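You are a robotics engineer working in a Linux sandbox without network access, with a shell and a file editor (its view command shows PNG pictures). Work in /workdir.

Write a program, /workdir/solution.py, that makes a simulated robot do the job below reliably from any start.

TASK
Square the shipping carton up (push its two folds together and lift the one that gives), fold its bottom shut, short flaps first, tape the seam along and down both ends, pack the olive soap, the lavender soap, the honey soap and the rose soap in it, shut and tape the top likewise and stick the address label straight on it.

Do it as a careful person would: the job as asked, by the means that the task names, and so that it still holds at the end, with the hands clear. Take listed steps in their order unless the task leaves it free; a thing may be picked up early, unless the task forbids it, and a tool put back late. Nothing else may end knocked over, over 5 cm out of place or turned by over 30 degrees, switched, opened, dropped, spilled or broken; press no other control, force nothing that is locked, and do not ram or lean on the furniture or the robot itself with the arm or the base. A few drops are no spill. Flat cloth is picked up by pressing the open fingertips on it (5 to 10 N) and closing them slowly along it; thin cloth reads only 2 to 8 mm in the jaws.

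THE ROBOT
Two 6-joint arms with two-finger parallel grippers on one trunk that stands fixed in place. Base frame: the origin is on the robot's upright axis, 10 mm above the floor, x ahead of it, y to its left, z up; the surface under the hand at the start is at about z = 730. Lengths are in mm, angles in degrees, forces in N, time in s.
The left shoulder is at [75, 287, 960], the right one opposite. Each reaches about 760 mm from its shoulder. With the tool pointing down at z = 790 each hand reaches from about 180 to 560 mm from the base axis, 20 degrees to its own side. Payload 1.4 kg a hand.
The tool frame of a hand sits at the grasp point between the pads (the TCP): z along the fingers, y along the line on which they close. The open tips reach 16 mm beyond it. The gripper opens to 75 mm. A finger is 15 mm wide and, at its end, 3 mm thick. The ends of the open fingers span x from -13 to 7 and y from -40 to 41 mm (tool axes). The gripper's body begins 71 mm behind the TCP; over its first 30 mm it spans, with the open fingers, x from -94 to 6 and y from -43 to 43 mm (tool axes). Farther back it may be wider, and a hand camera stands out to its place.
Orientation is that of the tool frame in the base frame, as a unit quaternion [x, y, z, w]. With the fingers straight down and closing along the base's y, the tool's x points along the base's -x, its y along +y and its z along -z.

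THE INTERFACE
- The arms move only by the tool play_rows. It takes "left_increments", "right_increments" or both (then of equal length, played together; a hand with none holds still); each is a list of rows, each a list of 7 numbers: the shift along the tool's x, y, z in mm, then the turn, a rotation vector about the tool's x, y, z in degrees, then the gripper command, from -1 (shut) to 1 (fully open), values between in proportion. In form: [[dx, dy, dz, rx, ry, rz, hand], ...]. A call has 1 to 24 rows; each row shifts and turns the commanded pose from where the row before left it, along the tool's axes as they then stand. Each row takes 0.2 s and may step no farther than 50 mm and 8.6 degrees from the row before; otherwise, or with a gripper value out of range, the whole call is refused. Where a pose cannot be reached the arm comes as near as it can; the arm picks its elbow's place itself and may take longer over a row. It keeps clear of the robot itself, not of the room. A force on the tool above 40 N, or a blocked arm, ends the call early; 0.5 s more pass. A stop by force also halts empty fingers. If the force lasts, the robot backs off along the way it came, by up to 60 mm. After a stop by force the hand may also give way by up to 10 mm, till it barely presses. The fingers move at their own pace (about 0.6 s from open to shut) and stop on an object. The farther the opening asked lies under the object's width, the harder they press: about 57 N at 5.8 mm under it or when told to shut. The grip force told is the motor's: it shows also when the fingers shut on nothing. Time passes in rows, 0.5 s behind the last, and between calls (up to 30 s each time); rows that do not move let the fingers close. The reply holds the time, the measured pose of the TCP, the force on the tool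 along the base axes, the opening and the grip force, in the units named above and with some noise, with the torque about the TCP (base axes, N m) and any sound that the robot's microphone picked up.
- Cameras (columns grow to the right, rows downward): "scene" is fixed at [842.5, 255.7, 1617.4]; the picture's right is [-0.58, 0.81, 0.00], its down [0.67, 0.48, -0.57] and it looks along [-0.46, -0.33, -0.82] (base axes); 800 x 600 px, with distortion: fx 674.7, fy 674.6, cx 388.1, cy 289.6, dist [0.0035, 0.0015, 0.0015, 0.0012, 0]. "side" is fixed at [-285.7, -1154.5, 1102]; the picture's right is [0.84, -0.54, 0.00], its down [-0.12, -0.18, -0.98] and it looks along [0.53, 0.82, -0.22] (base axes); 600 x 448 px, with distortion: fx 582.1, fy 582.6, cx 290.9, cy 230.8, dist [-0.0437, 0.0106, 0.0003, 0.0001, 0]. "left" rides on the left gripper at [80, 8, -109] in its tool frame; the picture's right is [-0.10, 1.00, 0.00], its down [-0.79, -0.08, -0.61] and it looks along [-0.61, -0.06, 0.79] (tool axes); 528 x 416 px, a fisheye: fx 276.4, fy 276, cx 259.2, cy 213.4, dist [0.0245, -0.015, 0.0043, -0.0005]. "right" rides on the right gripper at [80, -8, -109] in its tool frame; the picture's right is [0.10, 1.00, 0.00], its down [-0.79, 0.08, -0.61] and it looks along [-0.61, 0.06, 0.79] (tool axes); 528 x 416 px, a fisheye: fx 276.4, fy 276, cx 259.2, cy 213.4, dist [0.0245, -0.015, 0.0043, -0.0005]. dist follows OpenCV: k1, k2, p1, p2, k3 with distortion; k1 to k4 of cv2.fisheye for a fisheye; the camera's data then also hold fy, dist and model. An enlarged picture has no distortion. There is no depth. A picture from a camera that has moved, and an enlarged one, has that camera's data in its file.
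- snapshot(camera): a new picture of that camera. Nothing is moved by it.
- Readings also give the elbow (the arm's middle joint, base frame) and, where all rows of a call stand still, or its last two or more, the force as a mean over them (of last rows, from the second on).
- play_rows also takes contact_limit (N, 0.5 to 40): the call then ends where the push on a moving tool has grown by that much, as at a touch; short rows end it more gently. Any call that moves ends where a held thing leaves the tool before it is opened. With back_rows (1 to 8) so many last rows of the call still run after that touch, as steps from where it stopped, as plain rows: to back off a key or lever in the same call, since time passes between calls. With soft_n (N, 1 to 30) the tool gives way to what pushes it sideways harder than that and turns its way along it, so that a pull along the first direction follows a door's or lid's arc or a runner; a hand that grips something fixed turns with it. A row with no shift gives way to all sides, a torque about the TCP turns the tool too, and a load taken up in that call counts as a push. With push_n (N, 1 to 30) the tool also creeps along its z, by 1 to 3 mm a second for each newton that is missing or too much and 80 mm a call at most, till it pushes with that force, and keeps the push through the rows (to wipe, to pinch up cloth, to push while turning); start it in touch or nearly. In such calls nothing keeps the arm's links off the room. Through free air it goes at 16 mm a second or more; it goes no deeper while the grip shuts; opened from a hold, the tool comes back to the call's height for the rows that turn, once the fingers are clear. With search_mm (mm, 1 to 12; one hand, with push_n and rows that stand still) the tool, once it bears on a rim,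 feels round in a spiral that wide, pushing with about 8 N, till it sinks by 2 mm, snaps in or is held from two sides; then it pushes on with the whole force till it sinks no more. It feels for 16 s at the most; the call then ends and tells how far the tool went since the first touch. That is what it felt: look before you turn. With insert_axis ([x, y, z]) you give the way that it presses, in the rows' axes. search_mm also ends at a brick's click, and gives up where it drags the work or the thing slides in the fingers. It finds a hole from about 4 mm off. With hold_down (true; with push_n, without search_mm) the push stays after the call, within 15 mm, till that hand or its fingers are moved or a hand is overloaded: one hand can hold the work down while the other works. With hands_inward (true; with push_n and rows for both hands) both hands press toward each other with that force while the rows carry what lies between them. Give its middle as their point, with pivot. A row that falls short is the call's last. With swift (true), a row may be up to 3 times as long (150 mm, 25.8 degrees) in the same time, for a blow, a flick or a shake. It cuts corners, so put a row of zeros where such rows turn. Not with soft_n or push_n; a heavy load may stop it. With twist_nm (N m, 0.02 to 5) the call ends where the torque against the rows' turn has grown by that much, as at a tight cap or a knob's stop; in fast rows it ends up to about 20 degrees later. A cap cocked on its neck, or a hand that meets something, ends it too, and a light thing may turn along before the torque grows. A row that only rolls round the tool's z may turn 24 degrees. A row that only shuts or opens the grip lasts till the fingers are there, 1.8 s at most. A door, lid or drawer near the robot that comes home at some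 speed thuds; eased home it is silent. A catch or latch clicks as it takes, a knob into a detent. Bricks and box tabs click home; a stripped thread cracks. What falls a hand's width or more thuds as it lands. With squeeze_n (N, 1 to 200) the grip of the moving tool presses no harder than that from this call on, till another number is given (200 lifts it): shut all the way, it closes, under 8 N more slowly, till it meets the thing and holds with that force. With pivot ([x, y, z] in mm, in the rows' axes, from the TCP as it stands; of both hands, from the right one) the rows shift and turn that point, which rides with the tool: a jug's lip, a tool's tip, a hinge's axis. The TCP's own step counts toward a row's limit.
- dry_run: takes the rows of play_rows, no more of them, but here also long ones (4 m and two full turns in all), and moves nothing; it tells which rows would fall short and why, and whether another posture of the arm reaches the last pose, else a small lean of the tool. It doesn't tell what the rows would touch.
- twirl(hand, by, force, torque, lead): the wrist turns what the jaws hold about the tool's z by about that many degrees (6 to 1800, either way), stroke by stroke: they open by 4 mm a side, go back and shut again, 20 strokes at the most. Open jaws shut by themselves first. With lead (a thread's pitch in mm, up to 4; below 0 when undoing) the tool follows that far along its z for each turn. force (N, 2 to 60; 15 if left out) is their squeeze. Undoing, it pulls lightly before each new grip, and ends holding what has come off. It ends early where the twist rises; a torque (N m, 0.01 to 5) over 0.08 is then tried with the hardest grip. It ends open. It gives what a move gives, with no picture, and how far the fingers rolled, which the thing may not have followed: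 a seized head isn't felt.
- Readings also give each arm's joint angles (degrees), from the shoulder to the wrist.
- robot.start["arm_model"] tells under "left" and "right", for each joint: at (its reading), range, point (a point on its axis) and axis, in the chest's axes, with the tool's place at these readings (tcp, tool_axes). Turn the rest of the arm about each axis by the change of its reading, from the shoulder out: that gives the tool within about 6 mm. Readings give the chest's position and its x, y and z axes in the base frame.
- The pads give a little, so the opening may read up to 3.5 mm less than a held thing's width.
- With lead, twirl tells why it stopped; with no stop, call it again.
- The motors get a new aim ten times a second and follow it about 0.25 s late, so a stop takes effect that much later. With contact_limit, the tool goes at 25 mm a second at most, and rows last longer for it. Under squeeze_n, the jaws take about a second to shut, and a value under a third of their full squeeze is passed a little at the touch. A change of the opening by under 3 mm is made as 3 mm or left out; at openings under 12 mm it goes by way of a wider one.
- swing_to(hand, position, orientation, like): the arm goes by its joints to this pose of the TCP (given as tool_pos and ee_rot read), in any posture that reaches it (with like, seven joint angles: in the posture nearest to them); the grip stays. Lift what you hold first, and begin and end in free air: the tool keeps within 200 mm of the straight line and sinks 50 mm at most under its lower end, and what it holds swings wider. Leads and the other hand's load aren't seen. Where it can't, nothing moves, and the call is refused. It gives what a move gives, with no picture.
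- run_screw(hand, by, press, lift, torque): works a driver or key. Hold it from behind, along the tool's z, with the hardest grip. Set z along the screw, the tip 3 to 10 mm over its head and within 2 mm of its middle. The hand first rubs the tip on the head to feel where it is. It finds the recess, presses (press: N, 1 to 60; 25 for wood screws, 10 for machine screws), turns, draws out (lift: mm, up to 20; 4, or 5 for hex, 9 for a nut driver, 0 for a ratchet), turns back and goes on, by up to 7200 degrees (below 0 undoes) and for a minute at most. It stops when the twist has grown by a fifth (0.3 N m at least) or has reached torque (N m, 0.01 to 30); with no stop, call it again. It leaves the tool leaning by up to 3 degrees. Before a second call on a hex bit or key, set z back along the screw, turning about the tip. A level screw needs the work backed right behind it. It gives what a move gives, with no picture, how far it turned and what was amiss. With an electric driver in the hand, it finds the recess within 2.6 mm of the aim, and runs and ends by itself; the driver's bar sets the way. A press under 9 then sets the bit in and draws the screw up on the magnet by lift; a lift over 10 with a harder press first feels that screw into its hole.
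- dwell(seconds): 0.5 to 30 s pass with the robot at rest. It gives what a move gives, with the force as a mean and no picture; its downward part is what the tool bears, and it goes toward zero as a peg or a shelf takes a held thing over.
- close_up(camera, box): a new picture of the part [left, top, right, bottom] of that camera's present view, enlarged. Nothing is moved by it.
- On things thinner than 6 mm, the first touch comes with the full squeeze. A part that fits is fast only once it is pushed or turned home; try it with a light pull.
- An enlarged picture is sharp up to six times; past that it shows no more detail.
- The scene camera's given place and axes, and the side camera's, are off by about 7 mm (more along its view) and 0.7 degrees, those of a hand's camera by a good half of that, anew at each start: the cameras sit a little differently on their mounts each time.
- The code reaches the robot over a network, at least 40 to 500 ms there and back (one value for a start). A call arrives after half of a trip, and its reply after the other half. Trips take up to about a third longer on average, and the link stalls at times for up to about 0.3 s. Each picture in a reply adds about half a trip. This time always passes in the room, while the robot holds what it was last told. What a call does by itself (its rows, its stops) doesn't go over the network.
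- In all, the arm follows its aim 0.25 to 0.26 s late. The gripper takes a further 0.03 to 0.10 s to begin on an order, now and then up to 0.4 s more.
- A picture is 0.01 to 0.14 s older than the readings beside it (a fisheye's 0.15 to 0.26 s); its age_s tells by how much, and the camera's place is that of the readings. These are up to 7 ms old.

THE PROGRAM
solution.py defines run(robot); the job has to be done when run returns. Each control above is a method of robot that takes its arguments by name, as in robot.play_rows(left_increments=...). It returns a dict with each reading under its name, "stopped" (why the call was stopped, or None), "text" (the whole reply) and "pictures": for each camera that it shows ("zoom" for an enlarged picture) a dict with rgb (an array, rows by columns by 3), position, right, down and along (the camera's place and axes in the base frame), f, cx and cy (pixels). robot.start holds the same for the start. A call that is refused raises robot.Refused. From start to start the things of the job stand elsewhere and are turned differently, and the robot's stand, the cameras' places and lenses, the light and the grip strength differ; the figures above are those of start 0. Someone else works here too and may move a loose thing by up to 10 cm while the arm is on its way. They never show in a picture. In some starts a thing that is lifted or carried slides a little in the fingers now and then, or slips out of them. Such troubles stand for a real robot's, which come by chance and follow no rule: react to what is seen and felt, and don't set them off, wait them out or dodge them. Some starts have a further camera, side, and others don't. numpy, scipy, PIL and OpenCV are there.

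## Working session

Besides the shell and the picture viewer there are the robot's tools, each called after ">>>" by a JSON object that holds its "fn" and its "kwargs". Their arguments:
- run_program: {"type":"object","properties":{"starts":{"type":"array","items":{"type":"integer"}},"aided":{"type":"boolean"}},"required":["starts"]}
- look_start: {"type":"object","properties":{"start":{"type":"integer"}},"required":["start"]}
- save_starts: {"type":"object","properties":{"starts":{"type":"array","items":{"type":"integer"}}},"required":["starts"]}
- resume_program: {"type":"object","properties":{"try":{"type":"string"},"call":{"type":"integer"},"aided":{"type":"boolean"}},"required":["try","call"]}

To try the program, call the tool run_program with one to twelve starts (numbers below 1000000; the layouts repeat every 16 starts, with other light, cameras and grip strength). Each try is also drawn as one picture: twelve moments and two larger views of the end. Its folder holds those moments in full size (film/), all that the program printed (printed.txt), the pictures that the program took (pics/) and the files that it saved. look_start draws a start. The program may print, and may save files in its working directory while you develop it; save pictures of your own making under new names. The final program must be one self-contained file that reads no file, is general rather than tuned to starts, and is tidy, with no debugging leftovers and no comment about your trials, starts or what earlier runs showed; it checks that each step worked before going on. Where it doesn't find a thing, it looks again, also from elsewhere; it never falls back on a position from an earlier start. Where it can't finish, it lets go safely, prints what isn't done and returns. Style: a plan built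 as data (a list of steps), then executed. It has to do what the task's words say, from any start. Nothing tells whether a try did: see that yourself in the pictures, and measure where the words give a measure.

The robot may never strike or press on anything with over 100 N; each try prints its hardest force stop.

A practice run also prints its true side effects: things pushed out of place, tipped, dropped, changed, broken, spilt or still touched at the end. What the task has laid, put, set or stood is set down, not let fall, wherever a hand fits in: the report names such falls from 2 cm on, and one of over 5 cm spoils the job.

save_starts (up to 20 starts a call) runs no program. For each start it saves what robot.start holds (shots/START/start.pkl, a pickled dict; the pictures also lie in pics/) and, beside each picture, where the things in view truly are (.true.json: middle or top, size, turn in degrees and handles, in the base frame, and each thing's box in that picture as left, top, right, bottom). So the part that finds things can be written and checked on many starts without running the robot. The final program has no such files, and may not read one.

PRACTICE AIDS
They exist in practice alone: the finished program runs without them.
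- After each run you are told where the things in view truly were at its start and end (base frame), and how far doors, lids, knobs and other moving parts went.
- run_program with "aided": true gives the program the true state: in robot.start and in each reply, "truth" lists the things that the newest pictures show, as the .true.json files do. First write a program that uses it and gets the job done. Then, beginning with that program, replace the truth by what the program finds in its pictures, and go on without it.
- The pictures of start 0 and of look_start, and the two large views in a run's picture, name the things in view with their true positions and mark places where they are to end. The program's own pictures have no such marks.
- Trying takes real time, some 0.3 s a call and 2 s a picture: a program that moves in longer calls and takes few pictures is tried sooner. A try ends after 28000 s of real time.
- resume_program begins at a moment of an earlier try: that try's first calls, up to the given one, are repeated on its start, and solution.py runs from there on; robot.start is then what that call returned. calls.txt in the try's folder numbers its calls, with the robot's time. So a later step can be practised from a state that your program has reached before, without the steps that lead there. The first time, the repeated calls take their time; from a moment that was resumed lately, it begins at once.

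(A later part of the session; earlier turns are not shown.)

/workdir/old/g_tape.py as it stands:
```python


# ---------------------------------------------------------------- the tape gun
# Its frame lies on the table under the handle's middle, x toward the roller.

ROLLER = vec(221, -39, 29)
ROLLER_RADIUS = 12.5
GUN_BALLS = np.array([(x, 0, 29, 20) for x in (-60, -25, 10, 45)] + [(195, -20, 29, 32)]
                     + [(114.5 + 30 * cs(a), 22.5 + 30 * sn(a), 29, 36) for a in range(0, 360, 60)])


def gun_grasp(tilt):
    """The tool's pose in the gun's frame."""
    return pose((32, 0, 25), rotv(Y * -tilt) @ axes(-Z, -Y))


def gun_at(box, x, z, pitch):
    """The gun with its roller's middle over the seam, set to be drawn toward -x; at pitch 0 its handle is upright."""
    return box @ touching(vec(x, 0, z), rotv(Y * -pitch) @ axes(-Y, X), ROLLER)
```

```bash
cd /workdir && cat src/e_job.py src/k_site.py src/z_plan.py src/j_label.py; cat dev/base.py dev/k.py dev/mk.sh dev/fakes.sh
```

```text
# ---------------------------------------------------------------- what is known of the work

SIGHTS = np.array([turn(Z, way) @ turn(X, -90 - steep) @ turn(Z, roll) @ shift(0, 0, -1) @ turn(X, -14)
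                   for way in range(0, 360, 15) for steep in (30, 42, 54, 66, 78) for roll in range(-90, 91, 30)])
RESTS = np.array([(out, back, 110, 65, 0, 0) for out in (0, -20, 15, -40) for back in (-20, -35)])  # the right arm's


class Job:
    def __init__(self, robot):
        self.rig = Rig(robot)
        self.scene = Scene(self.rig)
        self.lying, self.shear = None, 2
        self.box, self.rim, self.flaps = None, None, [0, 0, 0, 0]
        self.sites, self.gun_home, self.packed, self.attempt = {}, None, [], 0

    def look(self, side):
        view, hand = self.rig.look(side), self.rig[side]
        note_robot(view, hand.mount @ hand.mount_error)
        view.tints = tints(view, self.scene.casts[side])
        return view

    def sight(self, side, points, steep, far, earlier, toward):
        """The best pose from which a hand's camera sees some points, and how much it is disliked."""
        rig, hand, room = self.rig, self.rig[side], self.rig.room(side)
        cameras = np.concatenate([SIGHTS] * 3)
        reach = np.repeat(vec(1, 0.85, 1.2) * far, len(SIGHTS))
        dislike = np.abs(np.degrees(np.arcsin(cameras[:, 2, 3])) - steep) / 4 + np.abs(reach - far) / 40
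        dislike -= 25 * cameras[:, :3, 3] @ toward
        cameras[:, :3, 3] = points.mean(0) + cameras[:, :3, 3] * reach[:, None]
        poses = cameras @ inv(hand.mount)
        q, margin = inverse(side, poses)
        q, poses, eyes, dislike = (a[margin > 4] for a in (q, poses, cameras[:, :3, 3], dislike))
        if not len(q):
            return np.inf, side, None
        screens = [solid for own in rig.things.values() if distance(points, own).min() > 12 for solid in own]
        unseen = hidden(eyes, points, room.other) | (entry(eyes[:, None], points - eyes[:, None], screens) < 1)
        clearance = room.clearance(side, q, 75, hand.load)
        dislike += np.abs(q - hand.joints).max(1) / 30 + 20 * unseen.mean(1) + np.maximum(0, 45 - clearance) / 3
        dislike += 1000 * (clearance < 12) + sum(15 * step(np.linalg.norm(eyes - view.place[:3, 3], axis=1), 250, 50)
                                                 for view in earlier)
        return dislike.min(), side, poses[dislike.argmin()]

    def watch(self, sides, points, steep=60, far=380, earlier=(), toward=(0, 0, 0)):
        """A picture of some points by one of the given hands, from elsewhere than some earlier ones."""
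        rig = self.rig
        sights = [self.sight(side, np.array(points), steep, far, earlier, vec(*toward)) for side in sides]
        dislike, side, T = min(sights, key=lambda sight: sight[0])
        check(dislike < 500, "no camera gets a good view")
        rig.travel(side, T)
        if rig[side].opening < 70 and not rig[side].holds:
            rig.grip({side: 75})
        rig.rest()
        return self.look(side)

    def free(self, side, coming=()):
        """Take a hand up and out of the other's way, also of some poses that the other is going to take."""
        rig, hand, other = self.rig, self.rig[side], self.rig[OTHER[side]]
        poses = forward(side, RESTS * (1 if side == "right" else vec(-1, 1, 1, 1, 1, 1)))
        centres, radii = sweep(other.side, [other.pose, *coming], other.load)
        marks = sum(Room(rig.table, rig.solids(), (centres, radii + margin)).ease(side, poses[:, None], 75, hand.load)
                    for margin in (0, 50))
        rest = poses[(marks - np.arange(len(poses))).argmax()]
        if sum(apart(rest, hand.goal)) > 5:
            rig.travel(side, rest)

    def approach(self, paths, opening):
        """Bring hands to the beginnings of their paths; any other hand gets out of the way."""
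        rig = self.rig
        for side in SIDES:
            other = OTHER[side]
            if side not in paths or other in paths and rig.room(other, *rig.things).ease(other, [paths[other][:1]])[0] < 15:
                self.free(side, paths[other])
        rig.grip(opening if isinstance(opening, dict) else dict.fromkeys(paths, opening))
        for side, path in paths.items():
            rig.travel(side, path[0])

    def either_hand(self, paths, what, opening, dislike, without=()):
        """The hand and the number of the path that are easiest, of some paths at the carton."""
        room = Room(self.rig.table, self.rig.solids("carton", *without))
        marks = np.array([room.ease(side, paths, opening) for side in SIDES])
        check(marks.max() > (1 if without else -6), f"no hand has a clear way to {what}")
        side, k = np.unravel_index(np.where(marks < 1, marks - 999, marks - dislike).argmax(), marks.shape)
        return SIDES[side], k

    def see(self, name, sides=SIDES):
        """Find a rigid thing again: where it last was, then from elsewhere, then all over the table."""
        scene, views = self.scene, []
        points = np.vstack([corners(solid) for solid in moved(KINDS[name].solids, scene[name])])
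        for far in (330, 400):
            views.append(self.watch(sides, points, 68, far, views))
            if scene.find(name, views, scene[name]):
                return
        views += [self.watch(SIDES, [(450, y, self.rig.table)], 66, 420) for y in (250, 0, -250, -500)]
        check(scene.find(name, views), f"the {name} is not to be seen")

    def hover(self, side, name, grasp, opening):
        """Go over a thing, ready to take it, and see from there that it still lies where it did."""
        rig, scene, before = self.rig, self.scene, self.scene[name]
        rig[side].opening = opening
        rig.travel(side, shift(0, 0, 60) @ before @ grasp)
        rig.rest()
        check(scene.find(name, [self.look(side)], before), f"the {name} is no longer under the hand")
        if name in SOAP_HUES and apart(before, scene[name])[1] > 90:
            scene.note(name, scene[name] @ turn(Z, 180))
        gap, angle = apart(before, scene[name])
        check(gap < 15 and angle < 10, f"the {name} has been moved")

    def note_tube(self, lying, shear):
        self.lying, self.shear = lying, shear
        self.rig.things["carton"] = tube_solids(lying, shear)

    def note_box(self, box=None, flaps=None, shear=None):
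        self.box = self.box if box is None else box
        self.flaps = self.flaps if flaps is None else list(flaps)
        self.shear = shear or self.shear
        self.rig.things["carton"] = carton_solids(self.box, self.rim, self.flaps, self.shear)

    def see_carton(self, sides=SIDES, worked=(), doubt=lambda: False):
        """Find the carton again, lying or standing, and the angles of the flaps that were worked on."""
        views = []
        for allowed in (0.12, 0.2, 0.3):
            before = self.lying if self.box is None else self.box
            if self.box is None:
                points = np.vstack([corners(solid) for solid in tube_solids(self.lying, self.shear)])
                views.append(self.watch(sides, points, 55, 420, views, -0.4 * self.lying[:3, 1]))
            else:
                self.note_box()
                points = apply(self.box, [(x, y, self.rim) for x in (-110, 0, 110) for y in (-75, 75)])
                views.append(self.watch(sides, points, earlier=views))
            layers = self.scene.layers("carton", views, card_look, points.mean(0))
            if self.box is None:
                *state, shown, amiss = fit_tube(views, layers, self.lying, self.shear)
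                log_carton(self, views, state, shown, amiss, worked)
                self.note_tube(*state)
            else:
                *state, shown, amiss = fit_box(views, layers, self.box, self.rim, self.flaps, self.shear, worked)
                log_carton(self, views, state, shown, amiss, worked)
                self.note_box(*state)
            surprise = vec(*apart(before, state[0])) @ (1, 2) > 60 or len(views) == 1 and doubt()
            if shown > 0.4 and amiss < allowed * shown and not surprise:
                return views
        raise Trouble("the carton is not to be made out")


# ---------------------------------------------------------------- where to work

WOBBLES = ((0, 0, 0), (7, 7, 3), (-7, -7, 3), (7, -7, -3), (-7, 7, -3))


def sites(rig, xs, ys, yaws):
    return np.array([pose((x, y, rig.table), rotv(Z * yaw)) for x, y, yaw in product(xs, ys, yaws)])


def yaws_of(poses):
    return np.degrees(np.arctan2(poses[:, 1, 0], poses[:, 0, 0]))


def space(rig, poses, body):
    """How far a body stays from the things that are not to be moved."""
    return distance(carried(poses, body), rig.solids("carton", *SOAPS)).min(-1)


def wanting(value, least, plenty):
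    """A penalty that is nothing where there is plenty, and huge under the least."""
    return 6 * step(value, plenty, least) + 100 * (value < least) + np.maximum(0, least - value)


def first_workable(poses, dislike, rehearse, what):
    """The least disliked pose at and round which a rehearsal goes through; those near one that fails are tried later."""
    best = (0, None)
    for _ in range(30):
        k, passed = dislike.argmin(), 0
        with suppress(Trouble):
            for wobble in WOBBLES:
                rehearse(slid(poses[k], wobble))
                passed += 1
        best = max(best, (passed * (1 if dislike[k] < 100 else 0.1), k), key=lambda tried: tried[0])
        if passed == len(WOBBLES):
            break
        away = np.linalg.norm((poses - poses[k])[:, :2] * (100, 100, 0, 1), axis=(1, 2))
        dislike = dislike + 1000 * (away < 1) + 2 * step(away, 60, 0)
    check(best[0], f"there is no room to {what}")
    log('  site', what.split()[0], I(poses[best[1]][:2, 3]), round(heading(poses[best[1]][:3, 0])), 'd', round(dislike[best[1]] % 1000), *[best[0]] * (best[0] < 5))
    return poses[best[1]]


def work_site(job):
    rig = job.rig
    boxes = sites(rig, range(400, 521, 10), range(-300, 41, 20), range(-64, -45, 3))
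    taping = np.minimum(*(stroke_marks(rig, boxes @ shift(0, 0, rim + 4), SOAPS) for rim in (RIM_BOTTOM_UP, RIM_UPRIGHT)))
    dislike = (wanting(space(rig, boxes, BOX_BODY), 18, 50) + wanting(taping, 1, 18)
               + wanting(job.scene.inland(carried(boxes, BOX_BODY)).min(1), -15, 25)
               + np.abs(yaws_of(boxes) + 53) / 3 + np.linalg.norm(boxes[:, :2, 3] - (425, -150), axis=1) / 30)

    def rehearse(box):
        clasp_ways(rig, *shove_way(box, box), SOAPS)
        for rim in (RIM_BOTTOM_UP, RIM_UPRIGHT):
            wedge_way(rig, box, rim, SOAPS)
            brace_way(rig, box @ shift(0, 0, rim + 4), GUN_GRASP, SOAPS)
        for rim, k in product((RIM_BOTTOM_UP, RIM_UPRIGHT), range(4)):
            ramp_way(rig, box, rim, k, SOAPS)

    return first_workable(boxes, dislike, rehearse, "shut the carton")


def turning_site(job):
    rig, work = job.rig, job.sites["work"]
    boxes = sites(rig, range(350, 501, 15), range(-290, 81, 25), (-94, -86, -78, -70, -62))
    dislike = (wanting(space(rig, boxes, ROLL_ROOM), 18, 45) + wanting(job.scene.inland(carried(boxes, BOX_BODY)).min(1), -15, 15)
               + np.abs(yaws_of(boxes) + 82) / 6 + np.linalg.norm((boxes - work)[:, :2, 3], axis=1) / 30)

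    def rehearse(box):
        rehearse_turn(job, box, SOAPS)
        clasp_ways(rig, *shove_way(work, box), SOAPS)

    return first_workable(boxes, dislike, rehearse, "turn the carton over")


def packing_site(job):
    rig, work, rolled = job.rig, job.sites["work"], job.sites["turn"] @ ROLLED
    boxes = sites(rig, range(320, 481, 15), range(-140, 101, 20), range(-146, -113, 8))
    reach = inverse("left", boxes[:, None, None] @ PACK_POSES[:2, np.abs(PACKINGS[:, 1]) == 12])[1].max(2).min(1)
    across = np.array([wrap(heading(box[:3, 3] - ARM_BASE["left"]) - heading(box[:3, 1])) for box in boxes])
    ways = np.array([[blend(box, end, s) for end in (work, rolled) for s in (0.25, 0.5, 0.75)] for box in boxes])
    dislike = (wanting(space(rig, boxes, BOX_BODY), 15, 45) + wanting(space(rig, ways, BOX_BODY).min(1), 5, 25)
               + wanting(job.scene.inland(carried(boxes, BOX_BODY)).min(1), -60, 10) + wanting(reach, 2, 15)
               + wanting(-np.abs(across), -14, -5) + np.linalg.norm((boxes - work)[:, :2, 3], axis=1) / 40)

    def rehearse(box):
        for k in range(4):
            berth_pose(rig, box, k, 4)
        for start, end in ((rolled, box), (box, work)):
            tow_way(job, start, end, RIM_UPRIGHT, without=SOAPS)

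    return first_workable(boxes, dislike, rehearse, "pack the carton")


def squaring_site(job):
    rig, flat = job.rig, job.lying
    poses = np.concatenate([[flat], sites(rig, range(320, 501, 15), range(-280, 81, 20), range(-104, -63, 8))])
    room = Room(rig.table, rig.solids("carton", *SOAPS))
    marks = [(room.ease(side, (poses[:, None, None] @ ways[:, ::every]).reshape(len(poses) * len(ways), -1, 4, 4), opening)
              .reshape(len(poses), -1) - LEANING_DISLIKE).max(1)
             for side, ways, every, opening in (("left", HOLD_WAYS, 3, 0), ("right", LIFT_WAYS, 2, 75), ("right", BEND_WAYS, 7, 0))]
    rising = np.vstack([apply(tipped(a, 0), TUBE_BODY[::2]) for a in (20, 40, 60, 75)])
    dislike = (wanting(np.minimum(space(rig, poses, FLAT_BODY), space(rig, poses, rising)), 12, 40)
               + wanting(job.scene.inland(carried(poses, TUBE_BODY)).min(1), -10, 15) + 2 * wanting(np.min(marks, axis=0), 3, 20)
               + np.abs(yaws_of(poses) + 88) / 8 + np.linalg.norm((poses - flat)[:, :2, 3], axis=1) / 80)
    dislike += wanting(poses[:, 0, 3], 355, 410) + wanting(-poses[:, 1, 3] + job.scene["label"][1, 3], -80, 100)
    ways = np.array([[dragged(flat, T, s) for s in (0.35, 0.7)] for T in poses])
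    dislike += 15 * step(space(rig, ways, FLAT_BODY[::2]).min(1), 15, -15)
    dislike[0] -= 4

    def rehearse(lying):
        room.choose("right", lying @ LIFT_WAYS, "the fold", 75)
        pin_way(rig, lying, room.choose("right", lying @ BEND_WAYS, "the wall"), SOAPS)
        stand_way(job, lying, TUBE_HALF, SOAPS)

    return first_workable(poses, dislike, rehearse, "square the carton")


def choose_sites(job):
    job.sites["work"] = work_site(job)
    job.sites["turn"] = turning_site(job)
    job.sites["pack"] = packing_site(job)
    job.sites["square"] = squaring_site(job)


def make_room(job):
    """Move the soaps that lie where the carton or the hands have to go, or out of the left hand's reach."""
    scene, work, turning, square = job.scene, job.sites["work"], job.sites["turn"], job.sites["square"]
    zones = [block(blend(work, turning, s), (-134, -99, 0), (134, 99, 50)) for s in (0, 0.5)]
    zones += [block(turning, (-140, -120, 0), (140, 130, 50)), block(job.sites["pack"], (-160, -110, 0), (160, 110, 50))]
    if job.box is None:
        zones += [block(square, (-170, -55, 0), (320, 55, 50)), block(square, (-132, -135, 0), (132, 150, 50))]
        zones += [block(dragged(job.lying, square, s), (-111 - 18 * s, -121 - 18 * s, 0), (261 + 18 * s, 121 + 18 * s, 50))
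                  for s in (0.33, 0.67, 1)]
    for _ in range(9):
        handy = {name: [within_reach(job, side, name) for side in SIDES] for name in SOAPS}
        amiss = [name for name in SOAPS if not handy[name][0] or distance(apply(scene[name], SOAP_OUTLINE), zones).min() < 0]
        if not amiss:
            return
        name = max(amiss, key=lambda name: (any(handy[name]), not handy[name][0]))
        job.see(name)
        if not within_reach(job, "left", name):
            fetch_soap(job, name, soap_grasp(-30))
            continue
        spots = free_spots(job, name, zones)
        shift_soap(job, name, spots, np.minimum(distance(spots[:, :3, 3], zones), 110) / 15 - np.linspace(0, 3, len(spots))
                   + np.clip(left_marks(job, name, spots, PACK_GRASP), 0, 15))
    raise Trouble("a soap is still in the way")


def look_round(job):
    """Calibrate the arms on the table's things, and find them all."""
    rig, scene = job.rig, job.scene
    views, disagreement = survey(rig)
    check(disagreement < 0.6, "the pictures of the table do not agree")
    record(job, 'survey', views)
    find_all(job, views)


def find_all(job, views):
    rig, scene = job.rig, job.scene
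    for view in views:
        note_robot(view, rig[view.side].mount @ rig[view.side].mount_error)
    scene.find_table(views)
    missing = [name for name in KINDS if name not in scene.places and not scene.find(name, views)]
    if missing:
        views = [job.watch(SIDES, [(450, y, rig.table)], 66, 420) for y in (250, 0, -250, -500)]
    for name in missing:
        check(scene.find(name, views), f"the {name} is not to be seen")
    job.note_tube(scene["carton"], 2)


# ---------------------------------------------------------------- the plan

def shutting(end):
    return [(f"fold the first short {end} flap", fold_short, 0), (f"fold the second short {end} flap", fold_short, 2),
            (f"fold the long {end} flaps", fold_long), (f"tape the {end}", tape)]


PLAN = [
    ("find the things", look_round),
    ("choose where to work", choose_sites),
    ("move the soaps out of the way", make_room),
    ("look at the flat carton", Job.see_carton),
    ("slide the flat carton within reach", drag_flat),
    ("open the carton", open_tube),
    ("square the carton", overbend),
    ("stand the carton bottom up", stand_up),
    ("bring the carton before the hands", tow_box, "work"),
    *shutting("bottom"),
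    ("roll the carton onto its side", roll_box),
    ("stand the carton on its bottom", right_box),
    ("bring the carton near the soaps", tow_box, "pack"),
    *[(f"pack soap {count} of 4", pack, count) for count in (1, 2, 3, 4)],
    ("bring the carton back before the hands", tow_box, "work"),
    *shutting("top"),
    ("put the tape gun back", return_gun),
    ("stick the label on", stick_label),
]


# ---------------------------------------------------------------- the label

LABEL_TIP = vec(-28, 0, 0)  # where the fingertips hold it, from its middle


def label_grasp(skew, way, dip):
    """The tool on the label's free end, one finger above and one below it."""
    return touching(LABEL_TIP, rotv(Z * skew) @ axes(X * cs(dip) - Z * sn(dip), way * Z))


def stick_label(job):
    pass

import pickle, time, os, sys, traceback
np.set_printoptions(precision=1, suppress=True, linewidth=200)
_LOG = open('log.txt', 'w') if not os.environ.get('OFFLINE') else sys.stdout
def log(*a):
    print(*a, file=_LOG); _LOG.flush()

class Spy:
    """dev wrapper: counts calls, keeps truth, saves debug pictures"""
    def __init__(s, robot):
        s.r=robot; s.start=robot.start; s.Refused=robot.Refused; s.n=0; s.T={}; s.k=0; s.cams={}; s.moved=-1; s.see(robot.start)
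    def see(s,r):
        for t in r.get('truth',[]): s.T[t['name'].replace('shipping carton','').strip() or 'front wall']=dict(t,n=s.n)
    def __getattr__(s,name):
        def call(**kw):
            s.n+=1; r=getattr(s.r,name)(**kw); s.see(r)
            if name=='play_rows': s.moved=s.n
            if name in('play_rows','dwell'):
                extra=[l for l in r['text'].split('\n') if not l.startswith(('left_','right_','chest','time_s','left joints','right joints','stops so far','hardest'))]
                if extra and 'as much as was asked' not in extra[0]: log(f'  [{s.n}]',' / '.join(extra).replace(' hand out of reach, approached as far as the arm can',' SHORT').replace('the arm would meet the ','').replace('the force on the tool changed by as much as was asked','touch').split('; the commanded pose')[0][:150])
            return r
        return call
    def zoom(s, cam, p, size, tag=''):
        if cam not in s.cams: s.cams[cam] = s.start['pictures'][cam] if cam in s.start['pictures'] else s.snapshot(camera=cam)['pictures'][cam]
        c = s.cams[cam]; d = np.asarray(p) - c['position']; z = d @ c['along']
        u, v = c['cx'] + c['f'] * (d @ c['right'])/z, c['cy'] + c['f'] * (d @ c['down'])/z; r = c['f'] * size / z / 2
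        H,W=c['rgb'].shape[:2]; r=min(r,W/2-2); u=np.clip(u,r,W-r); v=np.clip(v,.75*r,H-.75*r)
        s.save(s.close_up(camera=cam,box=[int(a) for a in (u - r, v - .75 * r, u + r, v + .75 * r)])['pictures']['zoom']['rgb'],cam+'_'+tag)
    def save(s,rgb,tag):
        cv2.imwrite(f'{s.k:03d}_{tag}.png',rgb[...,::-1]); s.k+=1
    def carton(s, tag=''):
        f=s.T.get('front wall',{}); g=lambda n:f"{s.T[n]['now']:.0f}" if n in s.T and s.T[n]['n']>=s.n-1 else '?'
        log('  T',tag, *([I(f['centre']), f['yaw'], f['tilt']] if f.get('n',-9)>=s.n-1 else []),'W',g('left wall'),g('back wall'),*[e[0]+' '+','.join(g(f'{k} {e} flap') for k in ('left','right','front','back')) for e in ('bottom','top')])
def I(v): return ','.join(str(int(round(a))) for a in v)
def show(rig,tag,hs=SIDES):
    log(f'[{rig.robot.n}]',tag,*[f"|{h[0]} {I(rig[h].pose[:3,3])} e{I(rig[h].read[:3,3]-rig[h].aim[:3,3])} {apart(rig[h].read,rig[h].aim)[1]:.0f}d F{I(rig[h].force)} M{I(rig[h].moment*100)} w{rig[h].width}" for h in ([hs] if isinstance(hs,str) else hs)])
def keep(rig,name,**more):
    rig.rest()
    pickle.dump(dict(hands={h:vars(rig[h]) for h in SIDES},zero=ZERO_ERRORS,table=rig.table,things=rig.things,T=rig.robot.T,cams=rig.robot.cams,n=rig.robot.n,**more),open(name+'.pkl','wb'))
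def load(robot,path):
    d=pickle.load(open('/workdir/runs/'+path+'.pkl','rb')); spy=Spy(robot); spy.T={**d['T'],**spy.T}; spy.n=d['n']; spy.cams=d['cams']; rig=Rig(spy)
    for h in SIDES: vars(rig[h]).update(d['hands'][h])
    ZERO_ERRORS.update(d.get('zero') or {h:d['hands'][h]['offsets'] for h in SIDES})
    if 'zero' not in d: JOINT_GIVE[:]=(0,.1,.1,.4,.4,.4); JOINT_PLAY[:]=0
    rig.table=d.get('table',733); rig.things=d.get('things',{})
    return rig,spy,d
tip=touching
def true_things(rig):
    for n,t in rig.robot.T.items():
        if 'soap' in n or 'feeder' in n:
            s=vec(*t['size'])/2; rig.things[n]=[block(pose(t['centre'],rotv(Z*t['yaw'])),-s,s)]
def box_frame(spy,zt=733):
    f=spy.T['front wall']; new=lambda n:spy.T[n]['n']>=spy.n-1
    a,b=('front wall','back wall') if new('back wall') and new('front wall') else ('left wall','right wall')
    if not (new(a) and new(b)): log('  STALE')
    c=(vec(*spy.T[a]['centre'])+spy.T[b]['centre'])/2
    return pose((c[0],c[1],zt),rotv(Z*f['yaw']))
"""kjob(run,step): offline job from a kept state"""
import sys; sys.path.insert(0,'/workdir/dev')
from f import *
import f as _f
def kjob(run,step):
    g={}; exec(_f._src.split("d=pickle.load")[0],g); S.log=print
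    d=pickle.load(open(f'/workdir/runs/{run}/s{step}.pkl','rb')); return S.load_job(g['Fake'](d),f'{run}/s{step}')
def nearest(side,T,opening=0,n=4):
    q=inverse(side,T)[0]; own=np.vstack([FINGERS,PALM]); p,r=placed(side,q,own); d=distance(p,[BEAM])-r
    print('q',I(q),*[f"{k-len(own)}:{I(p[k])}/{r[k]:.0f}={d[k]:.0f}" for k in np.argsort(d)[:n]])
#!/bin/bash
cd /workdir; cat $(LC_ALL=C ls src/*.py) dev/base.py dev/stand.py "$@" > solution.py; python3 -m py_compile solution.py; cat $(LC_ALL=C ls src/*.py) > dev/lib.py
#!/bin/bash
cd /workdir; L=${1:-$(ls dev/scenes | sed 's/.pkl//' | sort -n)}; echo $L | tr ' ' '\n' | xargs -P2 -I{} sh -c "python3 dev/fake.py {} $2 2>&1 | tail -5"
```

```bash
cd /workdir && cat src/g_tape.py; cat dev/stand.py
```

```text
# ---------------------------------------------------------------- taping

ROLLER = vec(220, -33, 29)  # in the gun's frame
OVER, BESIDE = 12, 126  # where the roller's middle is as it touches the carton's top or its end
GUN_BALLS = np.array([(x, 0, 29, 20) for x in (-60, -25, 10, 45)] + [(195, -15, 29, 32)]
                     + [(115 + 30 * cs(a), 25 + 30 * sn(a), 29, 36) for a in range(0, 360, 60)])
HUB = np.array([(115, 25, 54) + 36.5 * level(a) for a in range(0, 360, 10)])
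GUN_GRASP = pose((32, 0, 25), rotv(Y * -20) @ axes(-Z, -Y))
SLIDING_GRASPS = np.array([GUN_GRASP] + [pose((-12, 0, 27), rotv(Y * pitch) @ axes(-Z, Y)) for pitch in (0, -20, -35)])
STROKE = ((BESIDE + 25, -55, -15), (BESIDE, -12, -15), (104, OVER, 5), (10, OVER, 15), (-40, OVER, 35), (-90, OVER, 52),
          (-BESIDE, 0, 55), (-BESIDE, -55, 55), (-BESIDE - 40, -55, 15))  # the roller's x and z, the gun's pitch
BRACES = list(product((-85, -70, -55, -40), (35, 45, 55, 65), range(-75, 1, 15), range(0, 360, 30)))  # x, tilt, way, roll
BRACE_POSES = np.array([touching(vec(x, 58, 0), rotv(Z * way) @ rotv(Y * -tilt) @ down(roll)) for x, tilt, way, roll in BRACES])


def gun_at(top, stops):
    """The gun with its roller over the seam, set to be drawn toward -x; at pitch 0 its handle is upright."""
    return np.expand_dims(top, -3) @ np.array([touching(vec(x, 0, z), rotv(Y * -pitch) @ axes(-Y, X), ROLLER)
                                               for x, z, pitch in stops])


def stroke_marks(rig, tops, without=()):
    """How easily cartons with these tops are taped."""
    guns, room = gun_at(tops, STROKE), Room(rig.table, rig.solids("carton", "gun", *without))
    clear = (distance(carried(guns, GUN_BALLS[:, :3]), room.solids) - GUN_BALLS[:, 3]).min((1, 2))
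    return np.minimum(room.ease("right", guns @ GUN_GRASP, 22), clear)


def pick_marks(rig, low):
    """How easily the right hand comes down on the gun's handle, in each of some poses."""
    return Room(rig.table, rig.solids("gun")).ease("right", np.stack([shift(0, 0, 60) @ low, low], 1), 60)


def brace_way(rig, top, grasp, without=()):
    """The left hand's way onto the carton's corner, beside the gun as it goes down the end."""
    ending = gun_at(top, STROKE[3:-1])
    room = Room(rig.table, rig.solids("carton", *without) + [solid for gun in ending for solid in moved(GUN, gun)],
                sweep("right", ending @ grasp))
    braces = top @ BRACE_POSES
    low = (FINGERS[:, :3] @ braces[:, 2, :3].T).min(0) - 16 * braces[:, 2, 2]
    braces[:, 2, 3] -= low
    return room.choose("left", np.stack([shift(0, 0, 40) @ braces, braces], 1), "the carton's corner",
                       dislike=vec(*(tilt / 10 - x / 30 for x, tilt, *_ in BRACES)) + 50 * (low < -6))


def hold_gun(hand, held):
    hand.take("gun", held, 4.2, (100, 10, 27), GUN_BALLS)


def gun_seat(view, tool):
    """The gun's pose in the tool's axes, by its red hub, or None where that does not show."""
    def seat(values):
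        return inv(GUN_GRASP) @ turn(Y, values[1], GUN_GRASP[:3, 3]) @ turn(Z, values[2], GUN_GRASP[:3, 3]) @ shift(values[0])

    layer = evidence(view, lambda *tint: 2 * np.maximum(red_look(*tint), 0) - 1)
    values, shown, amiss = fit([view], [[layer]], lambda v: [[apply(tool @ seat(v), HUB)]], (0, 0, 0), (4, 4, 3), 25)
    log_held(JOB[0], view, values, shown, amiss)
    return seat(values) if shown > 0.35 and amiss < 0.2 else None


def see_held_gun(job):
    """See how the gun sits in the fingers."""
    hand = job.rig["right"]
    view = job.look("right")
    seat = gun_seat(view, view.place @ inv(hand.mount @ hand.mount_error))
    check(17 < hand.width < 27 and seat is not None, "the tape gun is not in the fingers")
    hold_gun(hand, seat)


def grip_gun(job, grasp):
    rig = job.rig
    job.hover("right", "gun", grasp, 60)
    rig.move({"right": job.scene["gun"] @ grasp}, speed=80)
    rig.grip({"right": 0})
    check(17 < rig["right"].width < 27, "the tape gun is not in the fingers")


def slide_gun(job, places, dislike=0.0):
    """Slide the gun over the table to the best of some places."""
    rig, scene = job.rig, job.scene
    marks = np.array([np.minimum(pick_marks(rig, places @ grasp), pick_marks(rig, scene["gun"] @ grasp[None]))
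                      for grasp in SLIDING_GRASPS])
    check(marks.max() > 1, "no hand can turn the tape gun")
    way, k = np.unravel_index(np.where(marks < 1, -999, marks - dislike).argmax(), marks.shape)
    grasp = SLIDING_GRASPS[way]
    log('  dock', rel(scene["gun"], places[k]), way, round(marks[way, k]))
    grip_gun(job, grasp)
    rig.move({"right": [blend(scene["gun"], places[k], s) @ grasp for s in (0.5, 1)]}, speed=80, spin=30)
    rig.grip({"right": 60})
    rig.move({"right": shift(0, 0, 60) @ places[k] @ grasp})
    scene.note("gun", places[k])
    scene.find("gun", [job.look("right")], places[k])


def take_gun(job):
    """Take the gun as the taping needs it; where the wrist does not turn so far, turn the gun first."""
    rig, hand, scene = job.rig, job.rig["right"], job.scene
    if hand.holds == "gun":
        return
    job.see("gun", ["right"])
    job.gun_home = scene["gun"] if job.gun_home is None else job.gun_home
    if pick_marks(rig, scene["gun"] @ GUN_GRASP[None])[0] < 8:
        moves = np.array(list(product(range(-60, 61, 30), range(-90, 91, 30), range(-20, 81, 10))))
        places = np.array([slid(scene["gun"], move) for move in moves])
        balls = carried(places, GUN_BALLS[:, :3])
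        slide_gun(job, places, np.abs(moves) @ (0.03, 0.03, 0.05) + 3 * wanting(pick_marks(rig, places @ GUN_GRASP), 10, 22)
                  + wanting((distance(balls, rig.solids("gun")) - GUN_BALLS[:, 3]).min(1), 15, 90)
                  + wanting(scene.inland(balls[:, 2:]).min(1), 0, 40))
    grip_gun(job, GUN_GRASP)
    scene.forget("gun")
    hold_gun(hand, inv(GUN_GRASP))
    rig.move({"right": shift(0, 0, 70) @ hand.goal}, speed=80)
    see_held_gun(job)


def put_gun_down(job):
    rig, hand, place = job.rig, job.rig["right"], job.scene["gun"]
    if hand.holds != "gun":
        return
    rig.travel("right", shift(0, 0, 70) @ place @ inv(hand.held))
    see_held_gun(job)
    low = place @ inv(hand.held)
    rig.move({"right": shift(0, 0, 15) @ low}, speed=80)
    rig.move({"right": low}, speed=30)
    hand.release()
    rig.move({"right": low})
    rig.grip({"right": 60})
    rig.move({"right": shift(0, 0, 60) @ low})
    job.scene.note("gun", place)
    job.scene.find("gun", [job.look("right")], place)


def return_gun(job):
    """Leave the gun as it was found."""
    for _ in range(3):
        gap, angle = apart(job.scene["gun"], job.gun_home)
        if gap < 15 and angle < 7:
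            return
        job.see("gun", ["right"])
        slide_gun(job, job.gun_home[None])
    raise Trouble("the tape gun does not lie as it did")


def tape(job):
    """Lay tape up one end, along the seam and down the other end, and cut it; the left hand keeps the carton shut."""
    take_gun(job)
    rig, left, right = job.rig, job.rig["left"], job.rig["right"]
    top = job.box @ shift(0, 0, job.rim + 4)
    along = top[:3, 0]

    def draw(stops, force=(0, 0, 0), speed=50):
        rig.move({"right": gun_at(top, stops) @ inv(right.held)}, speed=speed,
                 push={"right": (vec(*force), apply(right.held, ROLLER))})
        log_roller(job, top, stops)

    brace = brace_way(rig, top, inv(right.held))
    hold = [top @ touching(vec(-80, 0, up), rotv(Y * -40) @ axes(-Z, Y)) for up in (60, 30, 0)]
    left.opening = 64
    rig.travel("left", hold[0])
    rig.move({"left": hold[1:2 + (job.flaps[1] > 80)]}, speed=50)
    for force in (14, 22):
        rig.move({"left": hold[2]}, speed=40, push={"left": (-force * Z, TIP)})
    job.note_box(flaps=(90, 90, 90, 90))
    rig.travel("right", gun_at(top, STROKE)[0] @ inv(right.held))
    see_held_gun(job)
    draw([(BESIDE, -55, -15)])
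    draw([(BESIDE, -55, -15), (BESIDE, -12, -15)], -4 * along, 40)
    draw([(BESIDE - 3, -10, -15), (BESIDE - 5, 4, -10), (110, 10, 0)])
    draw([(104, OVER, 5), (10, OVER, 15)], -6 * Z)
    rig.ease_off("left")
    rig.move({"left": pose(-40 * along) @ hold[0]})
    left.opening = 0
    rig.travel("left", brace[0])
    rig.move({"left": brace[1]}, speed=50)
    rig.move({"left": brace[1]}, push={"left": (-20 * Z, TIP)})
    draw([(-40, OVER, 35), (-90, OVER, 52), (-102, OVER, 53)], -6 * Z)
    draw([(-112, OVER, 54), (-BESIDE - 6, 6, 55), (-BESIDE - 9, -16, 55)])
    draw([(-BESIDE, -16, 55), (-BESIDE, -55, 55)], 4 * along, 40)
    draw([(-BESIDE, -55, 30)], 2 * along)
    draw([(-BESIDE - 40, -55, 15)])
    rig.ease_off("left")
    rig.move({"left": brace[0]})
    job.free("left")
    draw([(-BESIDE - 40, 40, 15)], speed=120)
    put_gun_down(job)
    check_tape(job)


def taped_share(view, face, along):
    """The share of a line on one of the carton's faces that is more orange than the card on both sides of it."""
    points = apply(face, grid(along, (-50, -8, 8, 50), 0))
    orange = view.sample(points, cv2.blur(view.tints[0] + view.tints[1], (3, 3)))
    clear = view.sample(points, view.clear).min(1) > 0.9
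    more = orange[:, 1:3].min(1) - orange[:, ::3].mean(1)
    log('  orange', I(100 * more[clear]))
    return np.mean(more[clear] > 0.1) if clear.any() else 0


def end_face(way):
    """One of the carton's ends, from the middle of its shut top: x leads down it and z out of it."""
    return turn(Z, way) @ shift(114, 0, 0) @ turn(Y, 90)


def check_tape(job):
    views = job.see_carton(["right"])
    top = job.box @ shift(0, 0, job.rim + 4)
    check(taped_share(views[0], top, range(-100, 101, 20)) > 0.85, "the tape does not cover the seam")
    for side, way in (("right", 0), ("left", 180)):
        end = top @ end_face(way)
        view = job.watch([side], apply(end, [(10, -50, 0), (40, 50, 0)]), 35, 260, toward=end[:3, 2])
        record(job, 'end', [view], end=end)
        check(taped_share(view, end, (12, 20, 28)) > 0.6, "the tape does not go down an end")

OFFLINE=bool(os.environ.get('OFFLINE')); PICS=True
def state_of(job): return dict({k:v for k,v in vars(job).items() if k not in('rig','scene')},scene={k:v for k,v in vars(job.scene).items() if k!='rig'})
def record(job,kind,views,**more):
    if OFFLINE: return
    spy=job.rig.robot; V=[]
    for v in views: d={k:a for k,a in vars(v).items() if k not in('tints','clear','sparse_rays')}; d['rgb']=cv2.imencode('.png',v.rgb)[1]; V.append(d)
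    pickle.dump(dict(kind=kind,views=V,T={n:t for n,t in spy.T.items() if t['n']>spy.moved},allT=spy.T,state=state_of(job),zero=ZERO_ERRORS,table=job.rig.table,things=job.rig.things,hands={h:vars(job.rig[h]) for h in SIDES},**more),open(f'rec_{spy.n:04d}_{kind}.pkl','wb'))
JOB=[None]
def rel(A,B): T=inv(A)@B; return I([*T[:2,3],wrap(heading(T[:3,0]),180)])
def log_fit(scene,name,views,near,place,shown,amiss):
    if near is not None: record(JOB[0],name,views,near=near,place=place); log(f'  [{scene.rig.robot.n}] {name} {views[-1].side[0]} d {rel(near,place)} q {shown*100:.0f}/{amiss*100:.0f}')
    elif shown<.38 or amiss>.1: log('  weak',name,round(shown,2),round(amiss,2))
def log_carton(job,views,state,shown,amiss,worked):
    record(job,'carton',views,got=state,worked=worked); old=job.lying if job.box is None else job.box; spy=job.rig.robot; T={n:t for n,t in spy.T.items() if t['n']>spy.moved}; tr=''
    if job.box is None: tr=[T[n]['now'] for n in('left wall','right wall') if n in T][:1]
    else:
        tr=['?']*4
        for n,t in T.items():
            if ('bottom' if job.rim>130 else 'top')+' flap' in n: tr[int(round(heading(apply(inv(state[0]),t['pivot']))/90))%4]=f"{t['now']:.0f}"
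        tr=','.join(tr)+f' sh {state[2]:.0f}/'+''.join([f"{T[n]['now']:.0f}" for n in('left wall','right wall') if n in T][:1])
    log(f'  [{spy.n}] carton {views[-1].side[0]} {I(state[0][:2,3])},{heading(state[0][:3,0]):.0f} d {rel(old,state[0])} a {I(np.ravel(state[1]))} true {tr} q {shown*100:.0f}/{amiss*100:.0f}')
def log_held(job,view,values,shown,amiss):
    record(job,'held',[view]); log(f'  [{job.rig.robot.n}] held',I(10*values),f'q {shown*100:.0f}/{amiss*100:.0f}')
def log_roller(job,top,stops):
    h=job.rig['right']; p=apply(h.pose@h.held,ROLLER)
    if len(stops)>1: log('   roller',I(apply(inv(top),p)-(stops[-1][0],0,stops[-1][1])),'at',I(stops[-1]))
    if len(stops)==2: DEV(job,'roll',(),p,380)
def DEV(job,tag,hs=(),p=None,size=480,cam='scene'):
    rig=job.rig
    if OFFLINE: return
    if hs: show(rig,tag,hs)
    if PICS: rig.robot.zoom(cam,(apply(job.lying,(60,0,60)) if job.box is None else apply(job.box,(0,0,job.rim))) if p is None else p,size,tag.split()[0])
def keep_job(job,name): keep(job.rig,name,state=state_of(job))
def load_job(robot,path):
    rig,spy,d=load(robot,path); z=dict(ZERO_ERRORS); job=Job(spy); ZERO_ERRORS.update(z); job.rig=job.scene.rig=rig; st=dict(d['state']); vars(job.scene).update(st.pop('scene')); vars(job).update(st); return job
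def dev_run(robot,first=0,last=99,path=None,tries=1,resume=()):
    if robot.start['time_s']>1:
        def miss(p): d=pickle.load(open(f'/workdir/runs/{p[0]}/s{p[1]}.pkl','rb')); return sum(np.linalg.norm(d['hands'][h]['read'][:3,3]-robot.start[h+'_tool_pos']) for h in SIDES)
        path,first=min(resume,key=miss)
    job=JOB[0]=load_job(robot,f'{path}/s{first}') if path else Job(Spy(robot))
    for k,(what,do,*args) in list(enumerate(PLAN))[first:last]:
        if k>first: keep_job(job,f's{k}')
        log(f'#{k} [{job.rig.robot.n}] {job.rig.reply["time_s"]:.0f}s',what)
        for job.attempt in range(tries):
            try: do(job,*args); break
            except Trouble as e: log('TROUBLE',e)
            except Exception: log(traceback.format_exc()[-900:]); return
        else: DEV(job,'fail'); return
    keep_job(job,f's{k+1}'); log(f'#{k+1} [{job.rig.robot.n}] end')
```

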